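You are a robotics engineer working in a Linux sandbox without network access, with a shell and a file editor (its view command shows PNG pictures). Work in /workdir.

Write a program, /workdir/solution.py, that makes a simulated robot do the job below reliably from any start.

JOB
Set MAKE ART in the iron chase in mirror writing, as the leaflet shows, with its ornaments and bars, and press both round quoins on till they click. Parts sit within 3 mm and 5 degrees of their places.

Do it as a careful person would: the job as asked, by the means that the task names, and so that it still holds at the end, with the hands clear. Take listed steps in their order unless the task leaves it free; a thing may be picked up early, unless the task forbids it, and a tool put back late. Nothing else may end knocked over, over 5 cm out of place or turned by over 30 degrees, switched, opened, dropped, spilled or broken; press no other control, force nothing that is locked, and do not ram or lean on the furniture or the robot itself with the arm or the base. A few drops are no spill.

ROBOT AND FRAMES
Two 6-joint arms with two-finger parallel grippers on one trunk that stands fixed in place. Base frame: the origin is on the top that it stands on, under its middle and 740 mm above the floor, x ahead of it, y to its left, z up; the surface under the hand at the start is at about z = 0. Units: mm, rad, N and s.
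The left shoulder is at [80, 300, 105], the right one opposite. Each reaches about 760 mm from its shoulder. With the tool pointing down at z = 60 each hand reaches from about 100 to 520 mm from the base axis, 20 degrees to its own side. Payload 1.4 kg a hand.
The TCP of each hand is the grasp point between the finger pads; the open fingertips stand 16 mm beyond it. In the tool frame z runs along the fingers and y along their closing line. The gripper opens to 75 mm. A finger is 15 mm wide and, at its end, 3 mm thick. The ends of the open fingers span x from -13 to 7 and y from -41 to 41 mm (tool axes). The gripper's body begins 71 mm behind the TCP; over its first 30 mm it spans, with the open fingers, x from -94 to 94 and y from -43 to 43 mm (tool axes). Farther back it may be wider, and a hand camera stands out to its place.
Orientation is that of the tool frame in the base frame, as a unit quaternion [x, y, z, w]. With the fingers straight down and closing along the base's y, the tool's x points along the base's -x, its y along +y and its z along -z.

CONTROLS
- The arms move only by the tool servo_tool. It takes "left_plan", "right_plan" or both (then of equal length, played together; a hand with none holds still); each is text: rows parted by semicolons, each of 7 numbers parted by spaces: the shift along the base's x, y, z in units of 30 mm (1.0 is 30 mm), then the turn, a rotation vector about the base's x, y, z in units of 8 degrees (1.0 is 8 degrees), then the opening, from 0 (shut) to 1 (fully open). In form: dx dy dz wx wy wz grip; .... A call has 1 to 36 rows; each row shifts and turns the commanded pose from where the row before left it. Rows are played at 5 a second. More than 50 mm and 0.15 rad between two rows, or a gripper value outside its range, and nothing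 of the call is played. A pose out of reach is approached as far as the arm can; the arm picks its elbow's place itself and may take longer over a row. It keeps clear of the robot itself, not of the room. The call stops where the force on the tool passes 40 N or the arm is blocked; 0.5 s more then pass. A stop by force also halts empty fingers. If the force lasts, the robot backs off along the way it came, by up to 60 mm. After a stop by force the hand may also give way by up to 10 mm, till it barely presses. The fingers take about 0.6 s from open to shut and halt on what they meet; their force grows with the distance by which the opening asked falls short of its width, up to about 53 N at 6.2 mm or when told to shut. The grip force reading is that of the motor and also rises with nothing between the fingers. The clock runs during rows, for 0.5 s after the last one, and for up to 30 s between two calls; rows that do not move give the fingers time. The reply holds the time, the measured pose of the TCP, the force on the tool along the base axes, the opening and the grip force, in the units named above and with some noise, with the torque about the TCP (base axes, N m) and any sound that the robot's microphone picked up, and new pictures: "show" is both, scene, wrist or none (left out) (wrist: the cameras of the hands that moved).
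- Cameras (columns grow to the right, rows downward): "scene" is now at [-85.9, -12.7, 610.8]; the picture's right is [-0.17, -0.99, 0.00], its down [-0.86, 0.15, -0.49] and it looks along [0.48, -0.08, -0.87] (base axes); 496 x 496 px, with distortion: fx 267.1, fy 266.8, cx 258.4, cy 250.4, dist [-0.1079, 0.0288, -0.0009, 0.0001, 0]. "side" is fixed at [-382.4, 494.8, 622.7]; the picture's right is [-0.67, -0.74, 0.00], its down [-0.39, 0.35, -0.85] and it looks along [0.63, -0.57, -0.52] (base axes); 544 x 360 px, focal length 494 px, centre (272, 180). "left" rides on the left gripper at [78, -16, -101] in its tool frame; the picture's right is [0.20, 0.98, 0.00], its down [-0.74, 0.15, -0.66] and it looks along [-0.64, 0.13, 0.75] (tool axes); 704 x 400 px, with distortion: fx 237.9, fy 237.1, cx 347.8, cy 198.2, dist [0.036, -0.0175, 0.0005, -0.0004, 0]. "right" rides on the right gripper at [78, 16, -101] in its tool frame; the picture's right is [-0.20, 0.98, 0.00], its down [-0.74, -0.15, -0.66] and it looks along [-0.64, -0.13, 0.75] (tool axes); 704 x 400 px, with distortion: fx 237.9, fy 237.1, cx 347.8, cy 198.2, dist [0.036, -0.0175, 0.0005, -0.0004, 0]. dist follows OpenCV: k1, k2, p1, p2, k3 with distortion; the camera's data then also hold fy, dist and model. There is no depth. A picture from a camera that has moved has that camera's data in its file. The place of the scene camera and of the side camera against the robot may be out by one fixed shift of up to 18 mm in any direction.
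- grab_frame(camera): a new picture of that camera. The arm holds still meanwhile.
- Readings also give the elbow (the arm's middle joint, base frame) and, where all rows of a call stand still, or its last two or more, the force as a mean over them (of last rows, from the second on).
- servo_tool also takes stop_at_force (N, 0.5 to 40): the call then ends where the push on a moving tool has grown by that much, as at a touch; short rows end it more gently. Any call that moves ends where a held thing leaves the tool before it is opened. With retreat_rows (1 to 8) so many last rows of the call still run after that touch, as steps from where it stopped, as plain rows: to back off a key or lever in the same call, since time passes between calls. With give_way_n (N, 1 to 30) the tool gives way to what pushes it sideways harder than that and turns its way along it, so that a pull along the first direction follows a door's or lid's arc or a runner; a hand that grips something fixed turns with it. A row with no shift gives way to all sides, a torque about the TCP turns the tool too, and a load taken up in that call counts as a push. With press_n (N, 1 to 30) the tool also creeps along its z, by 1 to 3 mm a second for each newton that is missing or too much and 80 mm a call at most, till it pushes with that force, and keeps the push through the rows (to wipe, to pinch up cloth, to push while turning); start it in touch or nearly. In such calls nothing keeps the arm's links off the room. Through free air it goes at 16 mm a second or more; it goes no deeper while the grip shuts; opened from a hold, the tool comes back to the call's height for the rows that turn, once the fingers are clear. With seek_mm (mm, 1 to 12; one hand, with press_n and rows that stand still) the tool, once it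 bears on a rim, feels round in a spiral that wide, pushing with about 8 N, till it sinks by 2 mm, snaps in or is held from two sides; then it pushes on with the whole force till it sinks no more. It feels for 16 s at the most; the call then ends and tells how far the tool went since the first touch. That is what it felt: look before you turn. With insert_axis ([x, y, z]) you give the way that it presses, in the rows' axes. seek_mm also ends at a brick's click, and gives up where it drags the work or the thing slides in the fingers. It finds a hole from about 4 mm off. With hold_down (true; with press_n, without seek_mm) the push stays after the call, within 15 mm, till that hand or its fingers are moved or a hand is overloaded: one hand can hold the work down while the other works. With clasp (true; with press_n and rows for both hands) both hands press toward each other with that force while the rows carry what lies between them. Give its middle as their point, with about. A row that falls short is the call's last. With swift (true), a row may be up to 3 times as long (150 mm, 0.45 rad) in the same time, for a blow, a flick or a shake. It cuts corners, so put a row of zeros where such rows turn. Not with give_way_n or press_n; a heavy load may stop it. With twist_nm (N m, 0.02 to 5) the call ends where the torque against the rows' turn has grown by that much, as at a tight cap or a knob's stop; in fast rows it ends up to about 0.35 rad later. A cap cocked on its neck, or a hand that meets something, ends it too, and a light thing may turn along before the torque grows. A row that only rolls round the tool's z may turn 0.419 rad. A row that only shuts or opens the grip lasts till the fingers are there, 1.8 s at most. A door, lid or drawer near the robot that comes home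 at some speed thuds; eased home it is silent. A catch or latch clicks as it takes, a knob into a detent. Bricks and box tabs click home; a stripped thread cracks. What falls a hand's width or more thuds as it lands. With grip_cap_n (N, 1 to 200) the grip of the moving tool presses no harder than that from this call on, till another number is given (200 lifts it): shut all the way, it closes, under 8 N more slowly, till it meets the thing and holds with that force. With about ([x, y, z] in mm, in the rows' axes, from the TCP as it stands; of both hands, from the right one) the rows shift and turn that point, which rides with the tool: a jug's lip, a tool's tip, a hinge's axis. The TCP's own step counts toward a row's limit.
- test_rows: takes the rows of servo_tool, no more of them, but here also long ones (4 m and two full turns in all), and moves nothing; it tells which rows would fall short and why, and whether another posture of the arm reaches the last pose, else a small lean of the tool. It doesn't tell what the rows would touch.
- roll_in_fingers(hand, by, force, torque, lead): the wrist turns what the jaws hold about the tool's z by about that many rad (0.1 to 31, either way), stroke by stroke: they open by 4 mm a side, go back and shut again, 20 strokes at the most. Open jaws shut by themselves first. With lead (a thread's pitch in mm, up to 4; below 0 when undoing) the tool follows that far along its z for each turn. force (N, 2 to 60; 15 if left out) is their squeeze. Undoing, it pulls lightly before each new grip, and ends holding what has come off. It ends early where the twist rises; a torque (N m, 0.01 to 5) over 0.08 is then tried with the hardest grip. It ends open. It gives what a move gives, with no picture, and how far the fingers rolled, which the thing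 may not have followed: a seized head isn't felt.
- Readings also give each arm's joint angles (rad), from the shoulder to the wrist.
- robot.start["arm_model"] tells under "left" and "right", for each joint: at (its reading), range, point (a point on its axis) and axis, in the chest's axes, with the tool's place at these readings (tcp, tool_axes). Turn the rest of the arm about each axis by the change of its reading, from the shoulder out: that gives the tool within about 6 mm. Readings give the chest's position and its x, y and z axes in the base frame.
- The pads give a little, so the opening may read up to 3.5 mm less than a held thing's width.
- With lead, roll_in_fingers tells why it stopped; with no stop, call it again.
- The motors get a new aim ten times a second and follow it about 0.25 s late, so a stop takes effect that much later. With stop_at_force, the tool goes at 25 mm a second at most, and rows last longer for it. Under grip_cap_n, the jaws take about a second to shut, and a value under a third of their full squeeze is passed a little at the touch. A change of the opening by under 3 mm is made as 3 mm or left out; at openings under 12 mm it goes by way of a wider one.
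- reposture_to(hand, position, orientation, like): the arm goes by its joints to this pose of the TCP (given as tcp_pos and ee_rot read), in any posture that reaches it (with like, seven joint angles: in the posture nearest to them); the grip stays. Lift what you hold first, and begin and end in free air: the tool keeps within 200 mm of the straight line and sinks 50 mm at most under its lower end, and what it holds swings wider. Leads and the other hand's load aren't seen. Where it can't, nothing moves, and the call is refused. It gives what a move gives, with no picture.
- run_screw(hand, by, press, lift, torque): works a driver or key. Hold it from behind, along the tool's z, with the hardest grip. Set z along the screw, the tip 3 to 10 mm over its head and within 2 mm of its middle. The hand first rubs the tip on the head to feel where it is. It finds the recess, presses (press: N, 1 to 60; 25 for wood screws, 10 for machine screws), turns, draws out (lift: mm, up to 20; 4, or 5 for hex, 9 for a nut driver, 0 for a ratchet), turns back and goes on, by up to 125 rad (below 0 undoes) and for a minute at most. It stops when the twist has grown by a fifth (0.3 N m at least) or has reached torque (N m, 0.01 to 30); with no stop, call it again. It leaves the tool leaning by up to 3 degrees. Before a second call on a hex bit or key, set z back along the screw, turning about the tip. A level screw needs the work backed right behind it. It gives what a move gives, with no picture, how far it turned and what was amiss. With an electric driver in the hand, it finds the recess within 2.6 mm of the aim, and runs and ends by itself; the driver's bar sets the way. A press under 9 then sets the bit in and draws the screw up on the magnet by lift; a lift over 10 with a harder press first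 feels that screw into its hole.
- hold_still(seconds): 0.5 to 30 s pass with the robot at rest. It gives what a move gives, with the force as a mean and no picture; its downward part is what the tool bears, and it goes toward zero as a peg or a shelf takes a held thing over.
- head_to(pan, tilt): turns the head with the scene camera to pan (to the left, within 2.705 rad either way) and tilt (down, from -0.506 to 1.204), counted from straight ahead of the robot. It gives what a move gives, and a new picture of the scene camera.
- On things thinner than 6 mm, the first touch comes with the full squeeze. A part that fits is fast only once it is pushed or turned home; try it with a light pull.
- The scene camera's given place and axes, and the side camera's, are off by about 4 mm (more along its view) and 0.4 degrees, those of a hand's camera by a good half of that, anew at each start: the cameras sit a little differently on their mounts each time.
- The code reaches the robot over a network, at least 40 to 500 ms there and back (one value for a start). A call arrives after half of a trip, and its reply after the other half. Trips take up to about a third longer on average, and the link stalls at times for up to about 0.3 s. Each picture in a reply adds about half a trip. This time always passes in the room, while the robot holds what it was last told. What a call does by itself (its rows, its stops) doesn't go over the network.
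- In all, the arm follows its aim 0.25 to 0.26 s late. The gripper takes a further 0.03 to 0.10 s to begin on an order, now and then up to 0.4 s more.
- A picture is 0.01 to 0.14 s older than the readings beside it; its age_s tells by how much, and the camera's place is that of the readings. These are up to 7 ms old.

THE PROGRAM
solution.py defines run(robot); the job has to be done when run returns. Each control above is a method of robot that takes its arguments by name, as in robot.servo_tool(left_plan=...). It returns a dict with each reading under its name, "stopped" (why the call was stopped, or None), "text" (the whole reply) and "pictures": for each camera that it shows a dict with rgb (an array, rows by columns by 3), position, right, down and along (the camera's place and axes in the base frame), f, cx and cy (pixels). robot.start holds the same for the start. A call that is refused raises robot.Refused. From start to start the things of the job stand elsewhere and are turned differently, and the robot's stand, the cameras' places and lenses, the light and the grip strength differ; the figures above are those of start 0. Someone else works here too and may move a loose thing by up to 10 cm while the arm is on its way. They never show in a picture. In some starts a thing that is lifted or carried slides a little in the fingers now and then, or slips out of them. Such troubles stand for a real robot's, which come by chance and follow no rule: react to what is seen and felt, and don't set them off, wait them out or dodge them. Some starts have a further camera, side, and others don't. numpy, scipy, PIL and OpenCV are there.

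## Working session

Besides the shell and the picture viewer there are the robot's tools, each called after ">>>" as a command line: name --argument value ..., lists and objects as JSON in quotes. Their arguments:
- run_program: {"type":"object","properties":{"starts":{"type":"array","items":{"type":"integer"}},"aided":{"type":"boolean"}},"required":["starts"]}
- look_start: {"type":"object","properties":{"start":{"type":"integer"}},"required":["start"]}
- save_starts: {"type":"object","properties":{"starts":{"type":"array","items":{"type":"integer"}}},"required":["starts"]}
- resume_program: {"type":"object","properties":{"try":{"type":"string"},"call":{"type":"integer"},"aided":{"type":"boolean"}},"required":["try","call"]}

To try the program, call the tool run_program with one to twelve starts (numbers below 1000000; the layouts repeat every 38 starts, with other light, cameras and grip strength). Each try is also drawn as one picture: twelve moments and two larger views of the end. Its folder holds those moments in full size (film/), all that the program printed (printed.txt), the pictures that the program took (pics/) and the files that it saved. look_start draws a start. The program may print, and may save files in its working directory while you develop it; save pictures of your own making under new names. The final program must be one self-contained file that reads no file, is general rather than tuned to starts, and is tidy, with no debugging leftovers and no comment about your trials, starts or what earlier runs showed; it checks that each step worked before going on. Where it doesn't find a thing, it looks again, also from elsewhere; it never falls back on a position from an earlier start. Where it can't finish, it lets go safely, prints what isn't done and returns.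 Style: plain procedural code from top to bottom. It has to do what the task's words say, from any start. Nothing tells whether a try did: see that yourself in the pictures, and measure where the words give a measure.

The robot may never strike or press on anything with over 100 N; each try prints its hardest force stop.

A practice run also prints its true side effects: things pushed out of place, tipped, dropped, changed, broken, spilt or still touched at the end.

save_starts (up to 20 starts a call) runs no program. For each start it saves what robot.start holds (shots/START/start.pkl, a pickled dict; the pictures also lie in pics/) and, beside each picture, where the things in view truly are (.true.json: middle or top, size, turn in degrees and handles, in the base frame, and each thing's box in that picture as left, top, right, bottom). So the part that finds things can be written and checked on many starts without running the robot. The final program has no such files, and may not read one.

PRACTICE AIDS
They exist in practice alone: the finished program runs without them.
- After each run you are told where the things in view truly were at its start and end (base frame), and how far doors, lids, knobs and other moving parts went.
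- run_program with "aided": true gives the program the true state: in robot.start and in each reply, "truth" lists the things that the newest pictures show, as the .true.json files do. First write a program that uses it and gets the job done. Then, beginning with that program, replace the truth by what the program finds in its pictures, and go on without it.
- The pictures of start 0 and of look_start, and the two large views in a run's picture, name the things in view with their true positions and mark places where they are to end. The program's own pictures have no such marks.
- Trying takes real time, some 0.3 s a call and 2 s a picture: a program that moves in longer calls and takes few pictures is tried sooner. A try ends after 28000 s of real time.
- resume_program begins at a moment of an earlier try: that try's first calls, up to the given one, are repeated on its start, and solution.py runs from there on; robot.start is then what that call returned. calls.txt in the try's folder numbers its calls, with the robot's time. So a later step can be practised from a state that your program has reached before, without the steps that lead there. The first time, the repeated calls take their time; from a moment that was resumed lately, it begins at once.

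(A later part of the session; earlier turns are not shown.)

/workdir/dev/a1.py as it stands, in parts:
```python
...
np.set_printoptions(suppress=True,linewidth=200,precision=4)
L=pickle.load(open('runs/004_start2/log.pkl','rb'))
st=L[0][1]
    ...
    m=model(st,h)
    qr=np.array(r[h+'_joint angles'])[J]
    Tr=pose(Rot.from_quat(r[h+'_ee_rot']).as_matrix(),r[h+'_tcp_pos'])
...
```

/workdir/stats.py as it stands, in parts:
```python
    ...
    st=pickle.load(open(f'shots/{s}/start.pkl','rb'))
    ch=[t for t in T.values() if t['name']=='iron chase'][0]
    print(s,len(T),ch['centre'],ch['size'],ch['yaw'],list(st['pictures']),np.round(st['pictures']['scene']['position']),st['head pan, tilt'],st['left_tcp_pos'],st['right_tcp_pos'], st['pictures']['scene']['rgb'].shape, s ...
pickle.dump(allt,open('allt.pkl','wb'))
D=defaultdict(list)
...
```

```bash
cd /workdir; cat > dev/k.py <<'E'
import numpy as np
import cv2
from scipy.spatial.transform import Rotation as Rot

HANDS = ('left', 'right')
BASE = {'left': np.array([60., 300., 105.]), 'right': np.array([60., -300., 105.])}
JOINT_AT = np.array([[0, 0, 0], [20, 0, 0], [20, 0, 264], [265, 0, 324], [265, 0, 250], [265, 0, 250]], float)
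JOINT_AXIS = np.array([[0, 0, 1], [0, 1, 0], [0, 1, 0], [0, 1, 0], [1, 0, 0], [0, 0, 1]], float)
JOINT_LOW = np.array([-2.55, -1.50, -1.17, -3.05, -1.48, -2.05])
JOINT_HIGH = np.array([2.55, 2.0, 1.45, -0.04, 1.48, 2.05])
DOWN = np.diag([-1., 1., -1.])

def rot(v):
    return cv2.Rodrigues(np.asarray(v, float))[0]
def turn_of(R):
    return Rot.from_matrix(R).as_rotvec()
def frame(R=np.eye(3), p=(0, 0, 0)):
    T = np.eye(4)
    T[:3, :3], T[:3, 3] = R, p
    return T
def inv(T):
    return frame(T[:3, :3].T, -T[:3, :3].T @ T[:3, 3])
def flat(x, y, yaw, z=0.):
    return frame(rot([0, 0, yaw]), (x, y, z))
def apply(T, P):
    return np.asarray(P, float) @ T[:3, :3].T + T[:3, 3]
def wrap(a):
    return (a + np.pi) % (2 * np.pi) - np.pi
def chain(hand, q):
    G, points, axes = frame(p=BASE[hand]), [], []
    for at, axis, angle in zip(JOINT_AT, JOINT_AXIS, q):
        points.append(apply(G, at))
        axes.append(G[:3, :3] @ axis)
        R = rot(axis * angle)
        G = G @ frame(R, at - R @ at)
    return G @ frame(DOWN, (221, 0, 83.7)), np.array(points), np.array(axes)
def fk(hand, q):
    return chain(hand, q)[0]
def ik(hand, T):
    w = apply(T, (-44, 0, -166.3)) - BASE[hand]
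    yaw = np.arctan2(w[1], w[0])
    R = rot([0, 0, -yaw]) @ T[:3, :3] @ DOWN
    side = -np.arcsin(np.clip(R[1, 2], -1, 1))
    pitch = np.arctan2(R[0, 2], R[2, 2])
    roll = np.arctan2(R[1, 0], R[1, 1])
    r, z = np.hypot(w[0], w[1]) - 20 + 74 * np.sin(pitch), w[2] + 74 * np.cos(pitch)
    upper, fore = 264., np.hypot(245, 60)
    bend = np.arccos(np.clip((r * r + z * z - upper ** 2 - fore ** 2) / (2 * upper * fore), -1, 1))
    shoulder = np.arctan2(r, z) - np.arctan2(fore * np.sin(bend), upper + fore * np.cos(bend))
    elbow = bend - np.arctan2(245, 60)
    return np.array([yaw, shoulder, elbow, pitch - shoulder - elbow, side, roll])
def margin(q):
    return min((q - JOINT_LOW).min(), (JOINT_HIGH - q).min())
def tool(p, yaw, lean=0., side=0.):
    return frame(rot([0, 0, yaw]) @ rot([0, -lean, 0]) @ rot([side,0,0]) @ DOWN, p)
def read(r,h):
    return frame(Rot.from_quat(r[h+'_ee_rot']).as_matrix(), r[h+'_tcp_pos'])
E
cat > dev/a2.py <<'E'
import sys;sys.path.insert(0,'dev')
from k import *
import pickle
np.set_printoptions(suppress=True,linewidth=200,precision=3)
L=pickle.load(open('runs/004_start2/log.pkl','rb'))
for h,p,Q,r in L[6:40:3]:
    q=ik(h,read(r,h)); print(h,q,r[h+'_joint angles'],np.abs(fk(h,q)-read(r,h)).max())
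    if r['pictures']:
        c=r['pictures'][h]; print(inv(read(r,h))@frame(np.array([c['right'],c['down'],c['along']]).T,c['position']))
A=pickle.load(open('allt.pkl','rb'))
PL={'m':(68.5,49),'e':(-34,49),'d':(78,-7),'tree':(-38,-7),'q1':(-76,14),'q2':(20,-56)}
def need(h,p,yaws):
    for lean in range(0,70,5):
        for y in yaws:
            if all(margin(ik(h,tool((p[0],p[1],z),y,np.radians(lean))))>0.02 for z in (20,70)): return lean
    return 99
for s in A:
    ch=[t for t in A[s] if t['name']=='iron chase'][0]; C=flat(*ch['centre'][:2],np.radians(ch['yaw']))
    ys=np.radians(ch['yaw']+np.arange(4)*90)
    o=[[need(h,apply(C,p+(0,)),ys) for p in PL.values()] for h in HANDS]
    far=[]
    for t in A[s]:
        if t['name'] in('iron chase','leaflet','ink tin'):continue
        ys=np.radians(t['yaw']+np.arange(0,360,90 if 'block' in t['name'] else 180 if 'bar' in t['name'] else 30))
        n=[need(h,t['centre'],ys) for h in HANDS]
        if min(n)>0: far.append((t['name'].replace('letter ','')[:6],t['centre'][:2],n))
    print(s,o,far)
E
python3 dev/a2.py
```

```text
right [ 0.691  0.531 -0.332 -0.204  0.012 -0.683] [0.691, 0.529, 0.0, 1.241, 1.365, 1.56, 0.684] 9.947598300641403e-14
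[[  -0.203   -0.739   -0.643   78.887]
 [   0.979   -0.153   -0.133   15.746]
 [   0.      -0.656    0.755 -101.107]
 [   0.       0.       0.       1.   ]]
right [ 0.671  0.761 -0.547 -0.217  0.003 -0.155] [0.67, 0.759, 0.0, 1.026, 1.351, 1.567, 0.155] 5.684341886080802e-14
[[  -0.202   -0.739   -0.643   78.593]
 [   0.98    -0.153   -0.132   16.091]
 [  -0.001   -0.657    0.754 -101.279]
 [   0.       0.       0.       1.   ]]
right [ 0.696  0.538 -0.423 -0.121  0.001 -0.684] [0.696, 0.538, 0.0, 1.148, 1.449, 1.571, 0.684] 5.684341886080802e-14
[[  -0.201   -0.739   -0.642   78.713]
 [   0.98    -0.151   -0.133   15.952]
 [   0.001   -0.656    0.755 -101.155]
 [   0.       0.       0.       1.   ]]
right [ 0.223  0.575 -0.453 -0.527 -0.097 -0.203] [0.223, 0.574, 0.0, 1.119, 1.044, 1.669, 0.204] 1.1368683772161603e-13
right [ 0.459  0.595 -0.391 -0.61  -0.18  -0.413] [0.459, 0.595, 0.0, 1.178, 0.962, 1.751, 0.412] 1.7053025658242404e-13
[[  -0.201   -0.74    -0.642   78.168]
 [   0.98    -0.151   -0.132   15.806]
 [   0.      -0.656    0.755 -101.288]
 [   0.       0.       0.       1.   ]]
right [ 0.431  0.934 -1.211 -0.131 -0.178 -0.4  ] [0.431, 0.939, 0.0, 0.349, 1.445, 1.749, 0.4] 5.684341886080802e-14
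[[  -0.2     -0.74    -0.642   78.291]
 [   0.98    -0.151   -0.132   16.035]
 [   0.      -0.656    0.755 -101.301]
 [   0.       0.       0.       1.   ]]
left [-0.429  0.743 -0.796 -0.353  0.17   0.392] [0.429, 0.745, 0.0, 0.771, 1.222, 1.74, 0.391] 1.4210854715202004e-14
[[   0.202   -0.741   -0.641   76.929]
 [   0.979    0.153    0.133  -15.345]
 [  -0.      -0.654    0.756 -100.45 ]
 [   0.       0.       0.       1.   ]]
left [-0.427  0.951 -1.261 -0.109  0.17   0.389] [0.426, 0.935, 0.0, 0.344, 1.443, 1.738, 0.389] 5.684341886080802e-14
[[   0.205   -0.739   -0.642   77.442]
 [   0.979    0.155    0.134  -15.26 ]
 [   0.001   -0.656    0.755 -100.046]
 [   0.       0.       0.       1.   ]]
left [-0.632  0.886 -0.578 -0.682  0.248  0.587] [0.632, 0.887, 0.0, 0.993, 0.888, 1.819, 0.586] 5.684341886080802e-14
[[   0.204   -0.74    -0.642   77.047]
 [   0.979    0.154    0.133  -15.174]
 [  -0.      -0.655    0.755 -100.127]
 [   0.       0.       0.       1.   ]]
left [-0.688  0.727 -0.306 -0.762  0.265  0.636] [0.688, 0.728, 0.0, 1.262, 0.81, 1.836, 0.635] 7.238654120556021e-14
0 [[20, 0, 15, 0, 0, 0], [0, 0, 0, 0, 0, 0]] [('k bloc', [465.0, 21.0], [15, 20])]
1 [[0, 0, 0, 0, 0, 0], [60, 40, 99, 45, 30, 65]] [('a bloc', [421.0, 672.0], [20, 99])]
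2 [[25, 5, 15, 0, 0, 0], [0, 0, 0, 0, 5, 0]] [('diamon', [503.0, 69.0], [15, 30])]
3 [[0, 0, 0, 0, 0, 0], [30, 20, 20, 0, 0, 0]] [('a bloc', [530.0, 404.0], [10, 99]), ('tree o', [477.0, 20.0], [15, 20])]
4 [[0, 0, 0, 0, 15, 0], [0, 0, 0, 0, 0, 15]] [('m bloc', [558.0, 315.0], [15, 99]), ('a bloc', [596.0, 248.0], [25, 99]), ('t bloc', [640.0, 437.0], [45, 99]), ('tree o', [531.0, 445.0], [15, 99])]
5 [[0, 0, 0, 0, 0, 0], [25, 45, 15, 40, 50, 25]] []
6 [[55, 35, 45, 20, 20, 25], [0, 0, 0, 0, 0, 0]] [('r bloc', [530.0, 79.0], [20, 40]), ('tree o', [468.0, 23.0], [15, 20])]
7 [[50, 25, 40, 15, 10, 15], [0, 0, 0, 0, 0, 0]] [('k bloc', [457.0, 81.0], [5, 25]), ('diamon', [545.0, 83.0], [20, 45]), ('t bloc', [593.0, 220.0], [30, 99])]
8 [[45, 25, 40, 15, 10, 20], [0, 0, 0, 0, 0, 0]] []
9 [[25, 5, 15, 0, 0, 0], [0, 0, 0, 0, 5, 0]] []
10 [[50, 30, 45, 20, 15, 25], [0, 0, 0, 0, 0, 0]] []
11 [[0, 0, 0, 0, 0, 0], [0, 0, 0, 0, 15, 0]] [('e bloc', [553.0, 164.0], [20, 60]), ('t bloc', [669.0, 292.0], [40, 99]), ('tree o', [615.0, 122.0], [35, 65])]
12 [[45, 20, 35, 10, 5, 0], [0, 0, 0, 0, 0, 0]] [('a bloc', [566.0, 111.0], [25, 60]), ('k bloc', [559.0, -5.0], [35, 35])]
13 [[0, 0, 0, 0, 0, 0], [0, 0, 0, 0, 0, 0]] [('long s', [460.0, 10.0], [15, 20])]
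14 [[25, 15, 40, 30, 25, 45], [0, 0, 0, 0, 0, 0]] [('r bloc', [509.0, 65.0], [20, 35])]
15 [[99, 99, 99, 55, 50, 65], [0, 0, 0, 0, 0, 0]] [('tree o', [557.0, -91.0], [45, 25]), ('long s', [438.0, -578.0], [99, 10])]
16 [[0, 0, 10, 0, 0, 10], [15, 0, 10, 0, 0, 0]] [('side b', [496.0, -398.0], [99, 5])]
17 [[30, 55, 35, 60, 99, 55], [0, 0, 0, 0, 0, 0]] [('a bloc', [474.0, -78.0], [30, 10]), ('long s', [385.0, -711.0], [99, 25])]
18 [[25, 5, 15, 0, 0, 0], [0, 0, 0, 0, 5, 0]] [('round ', [481.0, 25.0], [15, 25])]
19 [[45, 25, 50, 20, 15, 35], [0, 0, 0, 0, 0, 0]] [('e bloc', [492.0, -15.0], [25, 20]), ('long s', [615.0, -409.0], [99, 30]), ('side b', [532.0, -170.0], [55, 15]), ('round ', [640.0, -262.0], [99, 35]), ('round ', [563.0, -304.0], [99, 15])]
20 [[0, 0, 0, 0, 0, 0], [0, 0, 0, 0, 0, 0]] [('a bloc', [620.0, 66.0], [40, 65])]
21 [[0, 0, 0, 0, 0, 0], [25, 50, 20, 45, 55, 25]] []
22 [[20, 0, 10, 0, 0, 0], [0, 0, 0, 0, 0, 0]] [('k bloc', [448.0, -11.0], [15, 10]), ('a bloc', [600.0, 177.0], [30, 99])]
23 [[45, 20, 40, 0, 5, 20], [0, 0, 0, 0, 0, 0]] [('a bloc', [493.0, 42.0], [15, 25])]
24 [[30, 10, 25, 0, 0, 5], [0, 0, 0, 0, 0, 0]] []
25 [[5, 0, 0, 0, 0, 0], [0, 5, 0, 0, 5, 0]] []
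26 [[25, 5, 15, 0, 0, 0], [0, 0, 0, 0, 5, 0]] []
27 [[5, 0, 20, 0, 0, 25], [0, 0, 0, 0, 0, 0]] []
28 [[0, 5, 0, 0, 5, 0], [0, 0, 0, 5, 10, 5]] [('side b', [509.0, -247.0], [65, 5]), ('round ', [490.0, -33.0], [25, 15])]
29 [[30, 5, 25, 0, 0, 0], [0, 0, 0, 0, 0, 0]] []
30 [[5, 0, 0, 0, 0, 0], [5, 25, 0, 15, 30, 0]] [('e bloc', [487.0, 501.0], [10, 99]), ('r bloc', [493.0, -17.0], [25, 20])]
31 [[5, 25, 15, 35, 40, 35], [0, 0, 0, 0, 0, 0]] []
32 [[0, 0, 0, 0, 0, 0], [0, 10, 0, 15, 20, 0]] [('m bloc', [529.0, 88.0], [20, 40]), ('k bloc', [477.0, 11.0], [20, 20]), ('e bloc', [628.0, 197.0], [35, 99]), ('r bloc', [664.0, 271.0], [40, 99])]
33 [[45, 25, 40, 15, 10, 20], [0, 0, 0, 0, 0, 0]] [('r bloc', [485.0, -120.0], [35, 5])]
34 [[0, 0, 0, 0, 0, 0], [25, 45, 10, 35, 45, 15]] [('a bloc', [498.0, 63.0], [15, 30]), ('r bloc', [521.0, 444.0], [10, 99]), ('t bloc', [508.0, 521.0], [15, 99])]
35 [[15, 0, 10, 0, 0, 0], [0, 10, 0, 0, 10, 0]] [('r bloc', [500.0, 72.0], [15, 35])]
36 [[65, 40, 99, 50, 40, 99], [0, 0, 0, 0, 0, 0]] [('r bloc', [507.0, -114.0], [40, 10]), ('long s', [440.0, -560.0], [99, 5])]
37 [[5, 0, 0, 0, 0, 0], [0, 20, 0, 10, 25, 0]] [('long s', [540.0, -221.0], [99, 99])]
```

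```bash
cd /workdir; cat > dev/ex.py <<'E'

import pickle
LOG=[]
S={}
def begin(robot):
    S['robot']=robot;S['r']=robot.start;LOG.append(('start',None,robot.start))
    for h in HANDS: S[h]=read(robot.start,h); S[h+'g']=1.
def rows(h,T,g,still=2,step=40,joint=True):
    q0,q1=ik(h,S[h]),ik(h,T)
    for n in range(1,100):
        if joint: P=[fk(h,q0+(q1-q0)*k/n) for k in range(n+1)]
        else:
            w=turn_of(T[:3,:3]@S[h][:3,:3].T)
            P=[frame(rot(w*k/n)@S[h][:3,:3],S[h][:3,3]+(T[:3,3]-S[h][:3,3])*k/n) for k in range(n+1)]
        D=[np.r_[b[:3,3]-a[:3,3],turn_of(b[:3,:3]@a[:3,:3].T)] for a,b in zip(P,P[1:])]
        if all(np.linalg.norm(d[:3])<step and np.linalg.norm(d[3:])<.14 for d in D):break
    D+=[np.zeros(6)]*still
    return [' '.join('%.5f'%v for v in list(d[:3]/30)+list(np.degrees(d[3:])/8)+[g]) for d in D]
def go(h,T,g=None,show='none',tag='',still=2,step=40,joint=True,**kw):
    g=S[h+'g'] if g is None else g
    R=rows(h,T,g,still,step,joint)
    while R:
        r=S['robot'].servo_tool(**{h+'_plan':';'.join(R[:36])},show=show if len(R)<=36 else 'none',**kw);R=R[36:]
    S[h]=T;S['r']=r;S[h+'g']=g
    LOG.append((tag,(h,T,g),r))
    print(tag,h,r['t'],T[:3,3].round(1),(read(r,h)[:3,3]-T[:3,3]).round(1),(1000*(ik(h,T)-ik(h,read(r,h)))).round(0),r['stopped'],r.get(h+'_mean force'),r[h+'_opening'],r[h+'_grip_force'])
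    return r
def save(): pickle.dump(LOG,open('log.pkl','wb'))
def park(h):
    s=1 if h=='left' else -1
    return tool(BASE[h]*[1,1,0]+[170,s*60,150],s*.35)
E
cat > dev/p1.py <<'E'

def run(robot):
    begin(robot)
    rng=np.random.default_rng(1)
    ch=[t for t in robot.start['truth'] if t['name']=='iron chase'][0]
    c=np.array(ch['centre'],float)
    for h in HANDS: go(h,park(h),show='scene')
    for h in HANDS:
        n=0
        for k in range(3000):
            yaw=rng.uniform(-np.pi,np.pi); z=rng.uniform(50,120)
            p=c*[1,1,0]+[rng.uniform(-40,40),rng.uniform(-40,40),z]+rot([0,0,yaw])@[rng.uniform(-10,50),0,0]
            T=tool(p,yaw,rng.uniform(-.2,.3),rng.uniform(-.2,.2))
            if margin(ik(h,T))<.03 or p[0]>420: continue
            q0,q1=ik(h,S[h]),ik(h,T)
            if min(fk(h,q0+(q1-q0)*t)[2,3] for t in np.linspace(0,1,9))<49: continue
            go(h,T,show='wrist',tag='view')
            if n%3==0:
                T=frame(p=rng.normal(0,5,3)*[1,1,0]+[0,0,3])@T
                if margin(ik(h,T))>.01: go(h,T,show='wrist',tag='view')
            n+=1
            if n==24:break
        s=1 if h=='left' else -1
        go(h,tool([300,s*200,100],-s*.4))
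        for g in (1,.8,.6,.4,.2,0,.3,1): go(h,S[h],g,show='wrist',tag='finger',still=5)
        q=ik(h,tool([300,s*200,70],-s*.4))
        for k in range(36):
            d=np.ones(6)*.005*(k%18 if k%18<9 else 18-k%18)*(1 if k<18 else -1)*[1,1,-1,1,1,1]
            go(h,fk(h,q+d),tag='step')
        for k in range(30):
            go(h,fk(h,q+rng.normal(0,.025,6)),tag='rnd')
        go(h,park(h))
    save()
E
cat dev/k.py dev/ex.py dev/p1.py > solution.py
```

```text
(no output)
```

>>> run_program --starts '[2,9,18]' --aided true

```text
start 2: the program ran to its end; ended at 482 s after 217 calls; force stops 0; side effects: none; picture: runs/005_start2/film.png
truly, at the start (base frame, mm): iron chase middle [349.0, -40.0, 8.0], turned -90.0 degrees; letter m block middle [392.0, 131.0, 12.0], turned 113.0 degrees; letter a block middle [171.0, 225.0, 12.0], turned -74.0 degrees; letter k block middle [465.0, 167.0, 12.0], turned 22.0 degrees; letter e block middle [301.0, 362.0, 12.0], turned 144.0 degrees; diamond ornament block middle [503.0, 69.0, 12.0], turned -51.0 degrees; letter a block middle [394.0, 298.0, 12.0], turned 57.0 degrees; letter r block middle [194.0, 291.0, 12.0], turned -172.0 degrees; letter t block middle [250.0, 159.0, 12.0], turned -135.0 degrees; tree ornament block middle [202.0, 73.0, 12.0], turned 163.0 degrees; long spacing bar middle [357.0, -242.0, 7.0], turned 37.0 degrees; long spacing bar middle [148.0, -4.0, 7.0], turned -27.0 degrees; side bar middle [435.0, -359.0, 7.0], turned 86.0 degrees; round quoin middle [489.0, -108.0, 10.0], turned 102.0 degrees; round quoin middle [327.0, -420.0, 10.0], turned -53.0 degrees; ink tin middle [699.0, 320.0, 28.0], turned 0.0 degrees
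truly, at the end (base frame, mm): iron chase middle [349.0, -40.0, 8.0], turned -90.0 degrees; letter m block middle [392.0, 131.0, 12.0], turned 113.0 degrees; letter a block middle [171.0, 225.0, 12.0], turned -74.0 degrees; letter k block middle [465.0, 167.0, 12.0], turned 22.0 degrees; letter e block middle [301.0, 362.0, 12.0], turned 144.0 degrees; diamond ornament block middle [503.0, 69.0, 12.0], turned -51.0 degrees; letter a block middle [394.0, 298.0, 12.0], turned 57.0 degrees; letter r block middle [194.0, 291.0, 12.0], turned -172.0 degrees; letter t block middle [250.0, 159.0, 12.0], turned -135.0 degrees; tree ornament block middle [202.0, 73.0, 12.0], turned 163.0 degrees; long spacing bar middle [357.0, -242.0, 7.0], turned 37.0 degrees; long spacing bar middle [148.0, -4.0, 7.0], turned -27.0 degrees; side bar middle [435.0, -359.0, 7.0], turned 86.0 degrees; round quoin middle [489.0, -108.0, 10.0], turned 102.0 degrees; round quoin middle [327.0, -420.0, 10.0], turned -53.0 degrees
5, -1.73, -1.15] 75.0 0.1
rnd right 450.3 [ 303.9 -204.7   71.2] [1.6 1.9 2.3] [-0. 11.  0.  7. -6. -1.] None [0.98, -0.24, 1.13] 75.0 0.0
rnd right 451.9 [ 305.6 -204.6   79.9] [-1.3 -0.3 -2. ] [-3. -9.  0. -5.  7. 10.] None [2.93, 2.18, 0.48] 75.0 0.0
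rnd right 453.5 [ 291.5 -186.3   71.5] [0.2 2.5 3.2] [-3. 15. -1.  4. -4. 17.] None [-1.22, -0.8, 0.26] 75.0 0.0
rnd right 455.0 [ 290.  -205.4   62.7] [2.3 4.9 4.2] [-7.  7. 13. -1. -7. 11.] None [0.33, 0.21, 0.9] 75.0 0.0
rnd right 456.4 [ 284.7 -184.8   70.2] [ 1.   0.  -1.8] [ -2. -13.   6.  -2.   7.   2.] None [3.24, 0.34, 0.23] 75.0 0.1
rnd right 458.1 [ 316.4 -193.9   72.3] [-4.7  0.9 -4.8] [ -7. -15.  -6.  -7.  -5.  -2.] None [1.01, 0.5, -1.13] 75.0 0.0
rnd right 459.6 [ 299.6 -192.8   62.6] [3.4 0.8 2.8] [-0.  8.  5.  6.  6.  9.] None [-0.17, -0.83, 0.86] 75.0 0.0
rnd right 461.1 [ 306.6 -200.    80.7] [-3.6 -2.  -6.3] [ -1.  -8. -19.   7.   2.  -8.] None [-0.1, 0.79, -2.83] 75.0 0.0
rnd right 462.7 [ 299.2 -212.    64.5] [2.1 1.1 3.9] [ 3. 12.  6.  1. -3. 13.] None [0.57, -0.12, 1.23] 75.0 0.0
rnd right 464.3 [ 283.2 -215.9   65. ] [ 1.4  0.9 -1.8] [-5. -7.  1.  7.  8.  9.] None [2.84, 1.66, 0.58] 75.0 0.1
rnd right 465.8 [ 293.4 -205.8   67. ] [-1.5 -2.6 -2.3] [ 10.  -7.  -5.  -3.  -7. -13.] None [1.56, -0.44, -0.26] 75.0 0.1
rnd right 467.4 [ 304.8 -190.    69.7] [-4.9 -2.9 -0.2] [ -1.  13. -17.  -4.  11.  17.] None [-3.46, -1.71, -1.38] 75.0 0.1
rnd right 469.0 [ 304.7 -193.2   80. ] [-3.5 -0.6 -5.4] [ -6. -13. -10.  -0.   5.   2.] None [1.46, 0.9, -1.13] 75.0 0.1
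rnd right 470.6 [ 293.7 -190.2   78.3] [-0.8  0.3 -2.8] [ 3. -9. -2.  1. -8. -2.] None [1.6, 0.6, -0.09] 75.0 0.1
rnd right 472.1 [ 313.  -195.6   75.9] [-4.  -0.3  1.6] [-2. 10. -6. -9. -2.  6.] None [-3.42, -1.24, -0.92] 75.0 0.0
rnd right 473.6 [ 299.5 -191.4   75.4] [ 3.5 -0.8  0.8] [  3. -12.  17.  -7.  10.   9.] None [3.85, 0.76, 0.4] 75.0 0.0
rnd right 475.1 [ 293.2 -193.5   68. ] [ 0.2 -1.1  1. ] [  7.  -7.  11. -14.  -4.   4.] None [2.91, 1.13, 0.89] 75.0 0.1
rnd right 476.6 [ 289.5 -190.2   68.3] [-0.9 -1.6  0.8] [ 4.  9. -6.  0. -1. -3.] None [-2.71, -2.19, -1.68] 75.0 0.0
rnd right 478.1 [ 294.9 -198.    64.1] [0.8 1.  0.3] [ -6. -11.  13.  -9.   8.  10.] None [3.33, 2.31, 0.97] 75.0 0.1
rnd right 479.6 [ 299.  -198.4   74.7] [-2.3 -1.4 -4.9] [ -1. -11. -11.   4.   3.   1.] None [-1.53, 0.18, -1.73] 75.0 0.1
 right 482.1 [ 230. -360.  150.] [ 3.1 -1.1  0.2] [ -5. -14.  12.   1.   4.  -3.] None [2.07, -0.61, 0.74] 75.0 0.0

start 9: the program ran to its end; ended at 429 s after 217 calls; force stops 0; side effects: none; picture: runs/005_start9/film.png
truly, at the start (base frame, mm): iron chase middle [349.0, -40.0, 8.0], turned -90.0 degrees; letter m block middle [194.0, 56.0, 12.0], turned -72.0 degrees; letter a block middle [361.0, 284.0, 12.0], turned -24.0 degrees; letter k block middle [475.0, 172.0, 12.0], turned 21.0 degrees; letter e block middle [543.0, 282.0, 12.0], turned 10.0 degrees; diamond ornament block middle [322.0, 377.0, 12.0], turned 79.0 degrees; letter a block middle [310.0, 150.0, 12.0], turned -32.0 degrees; letter r block middle [271.0, 249.0, 12.0], turned -128.0 degrees; letter t block middle [184.0, 379.0, 12.0], turned -76.0 degrees; tree ornament block middle [204.0, -39.0, 12.0], turned 27.0 degrees; long spacing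 bar middle [374.0, -302.0, 7.0], turned 61.0 degrees; long spacing bar middle [289.0, -300.0, 7.0], turned -88.0 degrees; side bar middle [249.0, -247.0, 7.0], turned -82.0 degrees; round quoin middle [474.0, -49.0, 10.0], turned -132.0 degrees; round quoin middle [462.0, -201.0, 10.0], turned -101.0 degrees; ink tin middle [699.0, 320.0, 28.0], turned 0.0 degrees
truly, at the end (base frame, mm): iron chase middle [349.0, -40.0, 8.0], turned -90.0 degrees; letter m block middle [194.0, 56.0, 12.0], turned -72.0 degrees; letter a block middle [361.0, 284.0, 12.0], turned -24.0 degrees; letter k block middle [475.0, 172.0, 12.0], turned 21.0 degrees; letter e block middle [543.0, 282.0, 12.0], turned 10.0 degrees; diamond ornament block middle [322.0, 377.0, 12.0], turned 79.0 degrees; letter a block middle [310.0, 150.0, 12.0], turned -32.0 degrees; letter r block middle [271.0, 249.0, 12.0], turned -128.0 degrees; letter t block middle [184.0, 379.0, 12.0], turned -76.0 degrees; tree ornament block middle [204.0, -39.0, 12.0], turned 27.0 degrees; long spacing bar middle [374.0, -302.0, 7.0], turned 61.0 degrees; long spacing bar middle [289.0, -300.0, 7.0], turned -88.0 degrees; side bar middle [249.0, -247.0, 7.0], turned -82.0 degrees; round quoin middle [474.0, -49.0, 10.0], turned -132.0 degrees; round quoin middle [462.0, -201.0, 10.0], turned -101.0 degrees
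.0
rnd right 401.7 [ 303.9 -204.7   71.2] [4.3 0.1 2.3] [  6.   4.   8.   6.  -4. -16.] None [2.66, 0.64, 1.36] 74.9 0.1
rnd right 403.0 [ 305.6 -204.6   79.9] [ 0.6 -1.  -0.7] [  2. -10.   7.  -6.   4.  -1.] None [3.57, 2.13, 1.07] 74.9 0.0
rnd right 404.3 [ 291.5 -186.3   71.5] [ 2.6 -0.5  3.2] [11.  9.  6.  0. -7.  1.] None [-1.59, -0.9, -0.1] 74.9 0.1
rnd right 405.6 [ 290.  -205.4   62.7] [4.2 1.9 3.3] [ 5.  5. 12.  3. -9. -1.] None [0.36, 0.57, 1.16] 74.9 0.0
rnd right 406.9 [ 284.7 -184.8   70.2] [ 2.3 -2.8 -2.2] [  9. -11.   3.   2.   6.  -7.] None [3.7, 0.63, -0.09] 74.9 0.0
rnd right 408.5 [ 316.4 -193.9   72.3] [-6.1 -0.7 -6.7] [ -3. -13. -16.  -2.  -6.  -7.] None [-0.77, 0.24, -1.67] 74.9 0.0
rnd right 409.8 [ 299.6 -192.8   62.6] [5.4 0.2 3.4] [ 3. 12.  5. 13.  8.  8.] None [0.59, -0.33, 1.83] 74.9 0.0
rnd right 411.1 [ 306.6 -200.    80.7] [-2.6 -0.7 -6.3] [ -4.  -8. -19.  12.   4.  -5.] None [-0.55, 0.35, -2.37] 74.9 0.1
rnd right 412.4 [ 299.2 -212.    64.5] [3.3 1.  3. ] [ 6.  8.  7.  5. -7.  5.] None [-0.66, -0.55, 0.92] 74.9 0.0
rnd right 413.7 [ 283.2 -215.9   65. ] [ 2.1  0.  -1.9] [-0. -9.  3.  6.  5. -0.] None [2.89, 2.04, -0.15] 74.9 0.0
rnd right 415.0 [ 293.4 -205.8   67. ] [-2.  -2.5 -2. ] [ 11.  -8.  -3.  -7. -10. -11.] None [1.35, -0.13, -0.31] 74.9 0.0
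rnd right 416.3 [ 304.8 -190.    69.7] [-3.1 -4.3  1.6] [  7.  11.  -7. -12.   9.   9.] None [-3.61, -2.36, -0.78] 74.9 0.0
rnd right 417.6 [ 304.7 -193.2   80. ] [-1.7 -2.1 -3.5] [  1. -10.  -5.  -2.   4.  -8.] None [2.57, 1.11, -0.07] 74.9 0.0
rnd right 418.9 [ 293.7 -190.2   78.3] [ 2.6 -0.4 -1.2] [ 12.  -4.   1.   8. -13. -13.] None [3.14, 0.75, 0.8] 74.9 0.1
rnd right 420.3 [ 313.  -195.6   75.9] [-5.6 -0.7  1.5] [ -2.  11.  -9. -14.  -5.  -2.] None [-2.46, -0.53, -0.72] 74.9 0.0
rnd right 421.6 [ 299.5 -191.4   75.4] [ 0.4 -2.3 -1.1] [ 4. -8.  4. -5.  9.  2.] None [3.88, 0.93, 0.82] 74.9 0.1
rnd right 422.9 [ 293.2 -193.5   68. ] [-0.9 -0.6 -1. ] [ 5. -2. -3. -1. -5.  5.] None [3.26, 0.79, 0.48] 74.9 0.1
rnd right 424.2 [ 289.5 -190.2   68.3] [-1.7 -1.5 -0.3] [  4.   9. -11.   4.  -3.  -2.] None [-3.44, -2.66, -1.02] 74.9 0.1
rnd right 425.5 [ 294.9 -198.    64.1] [-0.7  0.3 -0.7] [-5. -7.  4. -6.  5.  6.] None [3.43, 2.2, 1.04] 74.9 0.1
rnd right 426.8 [ 299.  -198.4   74.7] [-3.2 -0.1 -4.9] [ -4.  -7. -15.   7.  -0.   2.] None [-0.45, 0.55, -2.22] 74.9 0.0
 right 429.1 [ 230. -360.  150.] [ 2.7 -1.1 -3.9] [ -3. -14.  -5.  14.   5.   3.] None [0.76, 0.26, -0.73] 74.9 0.1

start 18: the program ran to its end; ended at 439 s after 217 calls; force stops 0; side effects: none; picture: runs/005_start18/film.png
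truly, at the start (base frame, mm): iron chase middle [349.0, -40.0, 8.0], turned -90.0 degrees; letter m block middle [249.0, 193.0, 12.0], turned -111.0 degrees; letter a block middle [301.0, 291.0, 12.0], turned -100.0 degrees; letter k block middle [99.0, 7.0, 12.0], turned -178.0 degrees; letter e block middle [200.0, -29.0, 12.0], turned -53.0 degrees; diamond ornament block middle [447.0, 315.0, 12.0], turned 152.0 degrees; letter a block middle [234.0, 336.0, 12.0], turned 106.0 degrees; letter r block middle [371.0, 245.0, 12.0], turned 44.0 degrees; letter t block middle [498.0, 200.0, 12.0], turned -178.0 degrees; tree ornament block middle [393.0, 128.0, 12.0], turned -25.0 degrees; long spacing bar middle [221.0, -194.0, 7.0], turned -82.0 degrees; long spacing bar middle [313.0, -255.0, 7.0], turned 67.0 degrees; side bar middle [422.0, -310.0, 7.0], turned -42.0 degrees; round quoin middle [481.0, 25.0, 10.0], turned -76.0 degrees; round quoin middle [442.0, -392.0, 10.0], turned -94.0 degrees; ink tin middle [699.0, 320.0, 28.0], turned 0.0 degrees
truly, at the end (base frame, mm): iron chase middle [349.0, -40.0, 8.0], turned -90.0 degrees; letter m block middle [249.0, 193.0, 12.0], turned -111.0 degrees; letter a block middle [301.0, 291.0, 12.0], turned -100.0 degrees; letter k block middle [99.0, 7.0, 12.0], turned -178.0 degrees; letter e block middle [200.0, -29.0, 12.0], turned -53.0 degrees; diamond ornament block middle [447.0, 315.0, 12.0], turned 152.0 degrees; letter a block middle [234.0, 336.0, 12.0], turned 106.0 degrees; letter r block middle [371.0, 245.0, 12.0], turned 44.0 degrees; letter t block middle [498.0, 200.0, 12.0], turned -178.0 degrees; tree ornament block middle [314.0, 186.0, 12.0], turned -22.0 degrees; long spacing bar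 middle [221.0, -194.0, 7.0], turned -82.0 degrees; long spacing bar middle [313.0, -255.0, 7.0], turned 67.0 degrees; side bar middle [422.0, -310.0, 7.0], turned -42.0 degrees; round quoin middle [481.0, 25.0, 10.0], turned -76.0 degrees; round quoin middle [442.0, -392.0, 10.0], turned -94.0 degrees
411.0 [ 303.9 -204.7   71.2] [2.2 3.4 2.3] [-4.  7.  5.  7. -8. -5.] None [0.95, 0.03, 0.99] 74.9 0.1
rnd right 412.3 [ 305.6 -204.6   79.9] [-0.7  1.4 -1.9] [ -9. -10.   2.  -2.   8.  10.] None [2.96, 2.12, 0.64] 74.9 0.0
rnd right 413.6 [ 291.5 -186.3   71.5] [2.9 0.8 1. ] [ 4.  2.  4.  7. -1. 10.] None [-1.8, -1.29, 0.12] 74.9 0.1
rnd right 415.0 [ 290.  -205.4   62.7] [3.3 4.6 1.5] [-9.  3.  7. 10. -3.  6.] None [-0.67, 0.93, 0.98] 74.9 0.1
rnd right 416.4 [ 284.7 -184.8   70.2] [ 2.6 -3.2 -4.9] [  9. -20.   1.   6.   8.  -7.] None [1.61, -0.41, -1.15] 74.9 0.0
rnd right 418.0 [ 316.4 -193.9   72.3] [-6.9  1.  -5.2] [ -9. -11. -12.  -8.  -8.  -4.] None [-0.69, -0.06, -1.79] 74.9 0.0
rnd right 419.3 [ 299.6 -192.8   62.6] [ 2.4 -0.6  4. ] [ 5. 15.  2.  3.  4.  9.] None [1.19, -0.31, 1.32] 74.9 0.1
rnd right 420.7 [ 306.6 -200.    80.7] [-4.3  0.1 -6.5] [ -7. -10. -18.   7.   0.  -6.] None [0.58, 0.97, -1.76] 74.9 0.1
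rnd right 422.1 [ 299.2 -212.    64.5] [2.5 1.6 4.3] [ 4.  8. 12. -4. -7.  6.] None [-0.07, -0.41, 0.81] 74.9 0.0
rnd right 423.4 [ 283.2 -215.9   65. ] [ 2.5  0.4 -0.3] [ -0. -10.  10.  -1.   4.   4.] None [2.24, 1.73, 0.75] 74.9 0.0
rnd right 424.8 [ 293.4 -205.8   67. ] [-0.9 -3.1 -1.1] [ 12.  -9.   3. -10.  -6. -12.] None [1.47, -0.42, -0.44] 74.9 0.1
rnd right 426.1 [ 304.8 -190.    69.7] [-3.  -5.4  1.7] [ 13.   9.  -6. -15.   2.   0.] None [-3.73, -1.97, -1.06] 74.9 0.1
rnd right 427.5 [ 304.7 -193.2   80. ] [-1.6 -1.9 -3.1] [  4. -11.  -3.  -5.  -2.  -9.] None [0.88, 0.02, -1.4] 74.9 0.0
rnd right 428.8 [ 293.7 -190.2   78.3] [ 1.4  0.3 -0.7] [ 4. -4.  3.  3. -5. -5.] None [2.76, 0.55, 0.11] 74.9 0.1
rnd right 430.2 [ 313.  -195.6   75.9] [-5.  -1.7  1. ] [  1.  10.  -9. -12.  -3.  -1.] None [-3.17, -0.51, -1.26] 74.9 0.0
rnd right 431.5 [ 299.5 -191.4   75.4] [ 2.8 -2.9  0.1] [ 10. -10.  12.  -7.   5.  -4.] None [4.02, 0.86, 0.42] 74.9 0.1
rnd right 432.9 [ 293.2 -193.5   68. ] [-0.7 -0.8  0.1] [  7.  -9.   8. -13.  -6.   8.] None [3.47, 1.19, 0.88] 74.9 0.1
rnd right 434.2 [ 289.5 -190.2   68.3] [-2.4 -2.   0.6] [  5.  13. -13.   1.  -5.  -9.] None [-3.09, -2.2, -0.79] 74.9 0.0
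rnd right 435.6 [ 294.9 -198.    64.1] [ 0.2 -0.8  0.2] [ -2.  -8.   9. -10.   7.   1.] None [2.36, 2.26, 0.53] 74.9 0.1
rnd right 436.9 [ 299.  -198.4   74.7] [-2.3 -2.4 -4.4] [  4.  -8. -11.   2.   1.  -2.] None [-0.18, 0.46, -1.27] 74.9 0.2
 right 439.3 [ 230. -360.  150.] [ 1.6 -1.1 -4.4] [  1.  -9. -11.  16.   3.   5.] None [1.71, 0.42, 0.18] 74.9 0.1
```

```bash
cd /workdir; grep "step right" runs/005_start2/printed.txt | cut -d' ' -f3- | sed 's/None//' | cut -c1-130; ls runs/005_start2/pics | grep -c png
```

```text
379.6 [ 300. -200.   70.] [3.  1.2 2.2] [-3.  2.  9.  2.  5. -4.]  [-0.35, 0.6, 1.67] 75.0 0.0
381.1 [ 299.4 -198.2   70. ] [ 2.3 -0.3  1.3] [-1.  7. -0.  8.  9.  0.]  [-1.15, -0.48, 0.54] 75.0 0.1
382.6 [ 298.7 -196.4   70.1] [ 2.1 -1.1  0.3] [ 4.  7. -4. 10.  4.  1.]  [-0.19, -0.41, 0.11] 75.0 0.1
384.1 [ 298.  -194.6   70.1] [ 1.4 -2.4  0.1] [  5.  12. -11.  13.  11.   6.]  [-1.98, -1.6, -0.22] 75.0 0.1
385.6 [ 297.4 -192.8   70.1] [ 0.7 -3.  -0.4] [  9.  11. -13.  12.   6.   6.]  [-1.98, -1.43, -0.43] 75.0 0.1
387.2 [ 296.7 -191.    70.2] [-1.1 -2.2 -1.9] [  5.  10. -18.  13.   5.  10.]  [-1.87, -1.23, -0.94] 75.0 0.1
388.7 [ 296.  -189.2   70.2] [-1.1 -2.2 -0.9] [  3.   8. -13.   7.   6.   7.]  [-3.45, -1.7, -1.68] 75.0 0.2
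390.4 [ 295.3 -187.5   70.2] [-0.9 -2.6 -0.1] [  5.  12. -14.   8.   7.   9.]  [-3.09, -2.21, -1.24] 75.0 0.0
391.9 [ 294.5 -185.7   70.3] [-0.5 -3.2 -0.7] [  9.  11. -14.   8.   3.   4.]  [-3.38, -1.89, -1.21] 75.0 0.0
393.4 [ 293.8 -183.9   70.3] [-0.8 -2.3 -0.8] [  3.  11. -15.  10.   8.  10.]  [-2.0, -1.45, -0.7] 75.0 0.1
394.9 [ 294.5 -185.7   70.3] [-1.  -1.  -0.9] [ -0.   7. -11.   7.   4.   3.]  [-0.5, -0.04, -0.02] 75.0 0.0
396.4 [ 295.3 -187.5   70.2] [-1.   0.1 -0.7] [-2. -0. -3.  1.  1.  1.]  [-0.07, 0.26, -0.15] 75.0 0.0
398.0 [ 296.  -189.2   70.2] [-1.   1.  -0.9] [-2. -4.  0. -2. -6. -4.]  [1.19, 1.24, 0.67] 75.0 0.1
399.5 [ 296.7 -191.    70.2] [-1.2  1.3 -0.9] [-5. -8.  4. -6. -4. -6.]  [0.19, 0.58, 0.1] 75.0 0.0
401.1 [ 297.4 -192.8   70.1] [-0.8  1.4 -1.1] [ -4. -13.   8.  -8.  -7. -11.]  [3.74, 2.07, 0.89] 75.0 0.1
402.6 [ 298.  -194.6   70.1] [-1.   1.1 -1.4] [ -5. -12.   6.  -8.  -3.  -7.]  [2.03, 1.23, 0.52] 75.0 0.1
404.2 [ 298.7 -196.4   70.1] [-1.   1.4 -1.5] [ -3. -14.   7.  -9.  -7.  -5.]  [2.62, 1.95, 0.43] 75.0 0.0
405.7 [ 299.4 -198.2   70. ] [-0.7  1.8 -1.1] [ -2. -16.  11. -11. -11. -10.]  [2.52, 1.02, 0.28] 75.0 0.1
407.3 [ 300. -200.   70.] [-0.4  1.5 -1.1] [ -4. -12.   8.  -7.  -4.  -3.]  [2.76, 1.43, 0.36] 75.0 0.1
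408.9 [ 300.6 -201.8   70. ] [-1.   1.6 -1.4] [ -2.  -9.   3.  -4. -10.  -8.]  [3.29, 1.87, 0.62] 75.0 0.1
410.6 [ 301.3 -203.6   69.9] [-1.2  2.  -1.5] [ -6. -10.   4.  -4.  -6.  -5.]  [3.43, 1.83, 0.68] 75.0 0.0
412.0 [ 301.9 -205.4   69.9] [-0.9  1.2 -1.4] [  0. -11.   4.  -5. -12. -11.]  [1.63, 1.08, 0.26] 75.0 0.0
413.6 [ 302.5 -207.2   69.9] [-0.7  1.  -1.6] [ -1. -12.   5.  -5.  -8.  -7.]  [3.09, 1.01, 0.38] 75.0 0.0
415.1 [ 303.1 -209.1   69.9] [-0.1  1.4 -1.3] [ -3. -12.   7.  -5.  -6.  -8.]  [3.72, 1.63, 0.73] 75.0 0.0
416.6 [ 303.6 -210.9   69.9] [ 0.1  0.9 -0.4] [  0. -11.   9.  -8.  -8. -10.]  [3.18, 1.66, 0.54] 75.0 0.1
418.1 [ 304.2 -212.7   69.8] [-0.1  0.6 -0.6] [  0. -12.   9.  -9.  -6.  -8.]  [3.37, 1.68, 0.77] 75.0 0.1
419.6 [ 304.8 -214.5   69.8] [-0.1  0.7 -0.5] [  3. -13.  11. -10. -12. -13.]  [2.28, 1.86, 0.26] 75.0 0.1
421.2 [ 305.3 -216.4   69.8] [-0.2  0.1 -0.6] [  1. -11.   8.  -9.  -6. -11.]  [3.74, 1.79, 0.86] 75.0 0.1
422.7 [ 304.8 -214.5   69.8] [ 0.  -0.7 -0.7] [ 3. -8.  5. -5. -3. -7.]  [1.58, 0.45, 0.3] 75.0 0.1
424.2 [ 304.2 -212.7   69.8] [ 0.  -2.  -0.7] [ 5. -4.  0. -2.  3.  1.]  [-1.51, -1.38, -1.03] 75.0 0.0
425.8 [ 303.6 -210.9   69.9] [ 0.2 -2.5 -0.9] [ 7.  2. -6.  4.  4.  3.]  [-0.23, -0.82, -0.82] 75.0 0.0
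427.3 [ 303.1 -209.1   69.9] [-0.6 -3.3 -0.7] [ 10.   8. -11.   6.   3.   2.]  [-2.32, -1.17, -1.29] 75.0 0.1
428.8 [ 302.5 -207.2   69.9] [-0.6 -2.1 -0.2] [ 5.  8. -9.  5.  3.  5.]  [-2.3, -0.8, -0.43] 75.0 0.0
430.4 [ 301.9 -205.4   69.9] [-1.1 -1.8 -0.6] [  3.   9. -12.   7.   5.   9.]  [-3.59, -1.89, -1.44] 75.0 0.0
431.9 [ 301.3 -203.6   69.9] [-0.7 -2.8  0.6] [  8.  14. -12.   6.   4.   6.]  [-3.01, -1.5, -1.44] 75.0 0.0
433.4 [ 300.6 -201.8   70. ] [-0.7 -3.1  0.3] [ 6.  6. -6. -2.  8.  7.]  [-2.68, -1.65, -1.62] 75.0 0.0
85
```

```bash
cd /workdir; cat > dev/a3.py <<'E'
import sys;sys.path.insert(0,'dev')
from k import *
import pickle
L=pickle.load(open('runs/005_start9/log.pkl','rb'))
F=[(x[1][0],x[2]) for x in L if x[0]=='finger']
print([(h,r[h+'_opening'],r[h+'_grip_force']) for h,r in F])
g=lambda h,r: (255*(r['pictures'][h]['rgb'][:,:,::-1]/255.)**.6).astype(np.uint8)
ims=[g(*f) for f in F[8:14]]
cv2.imwrite('v/m0.png',np.vstack([np.hstack(ims[i*2:i*2+2]) for i in range(3)]))
cv2.imwrite('v/a.png',cv2.resize(ims[0][130:400,150:580],None,fx=4,fy=4,interpolation=cv2.INTER_CUBIC))
E
python3 dev/a3.py
```

```text
[('left', 74.9, 0.0), ('left', 60.2, 0.0), ('left', 45.1, 0.1), ('left', 30.1, 0.1), ('left', 15.0, 0.0), ('left', 0.0, 41.3), ('left', 22.1, 0.0), ('left', 74.9, 0.1), ('right', 74.9, 0.2), ('right', 60.2, 0.2), ('right', 45.1, 0.0), ('right', 30.1, 0.0), ('right', 15.0, 0.2), ('right', 0.0, 41.8), ('right', 22.1, 0.0), ('right', 74.9, 0.1)]
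```

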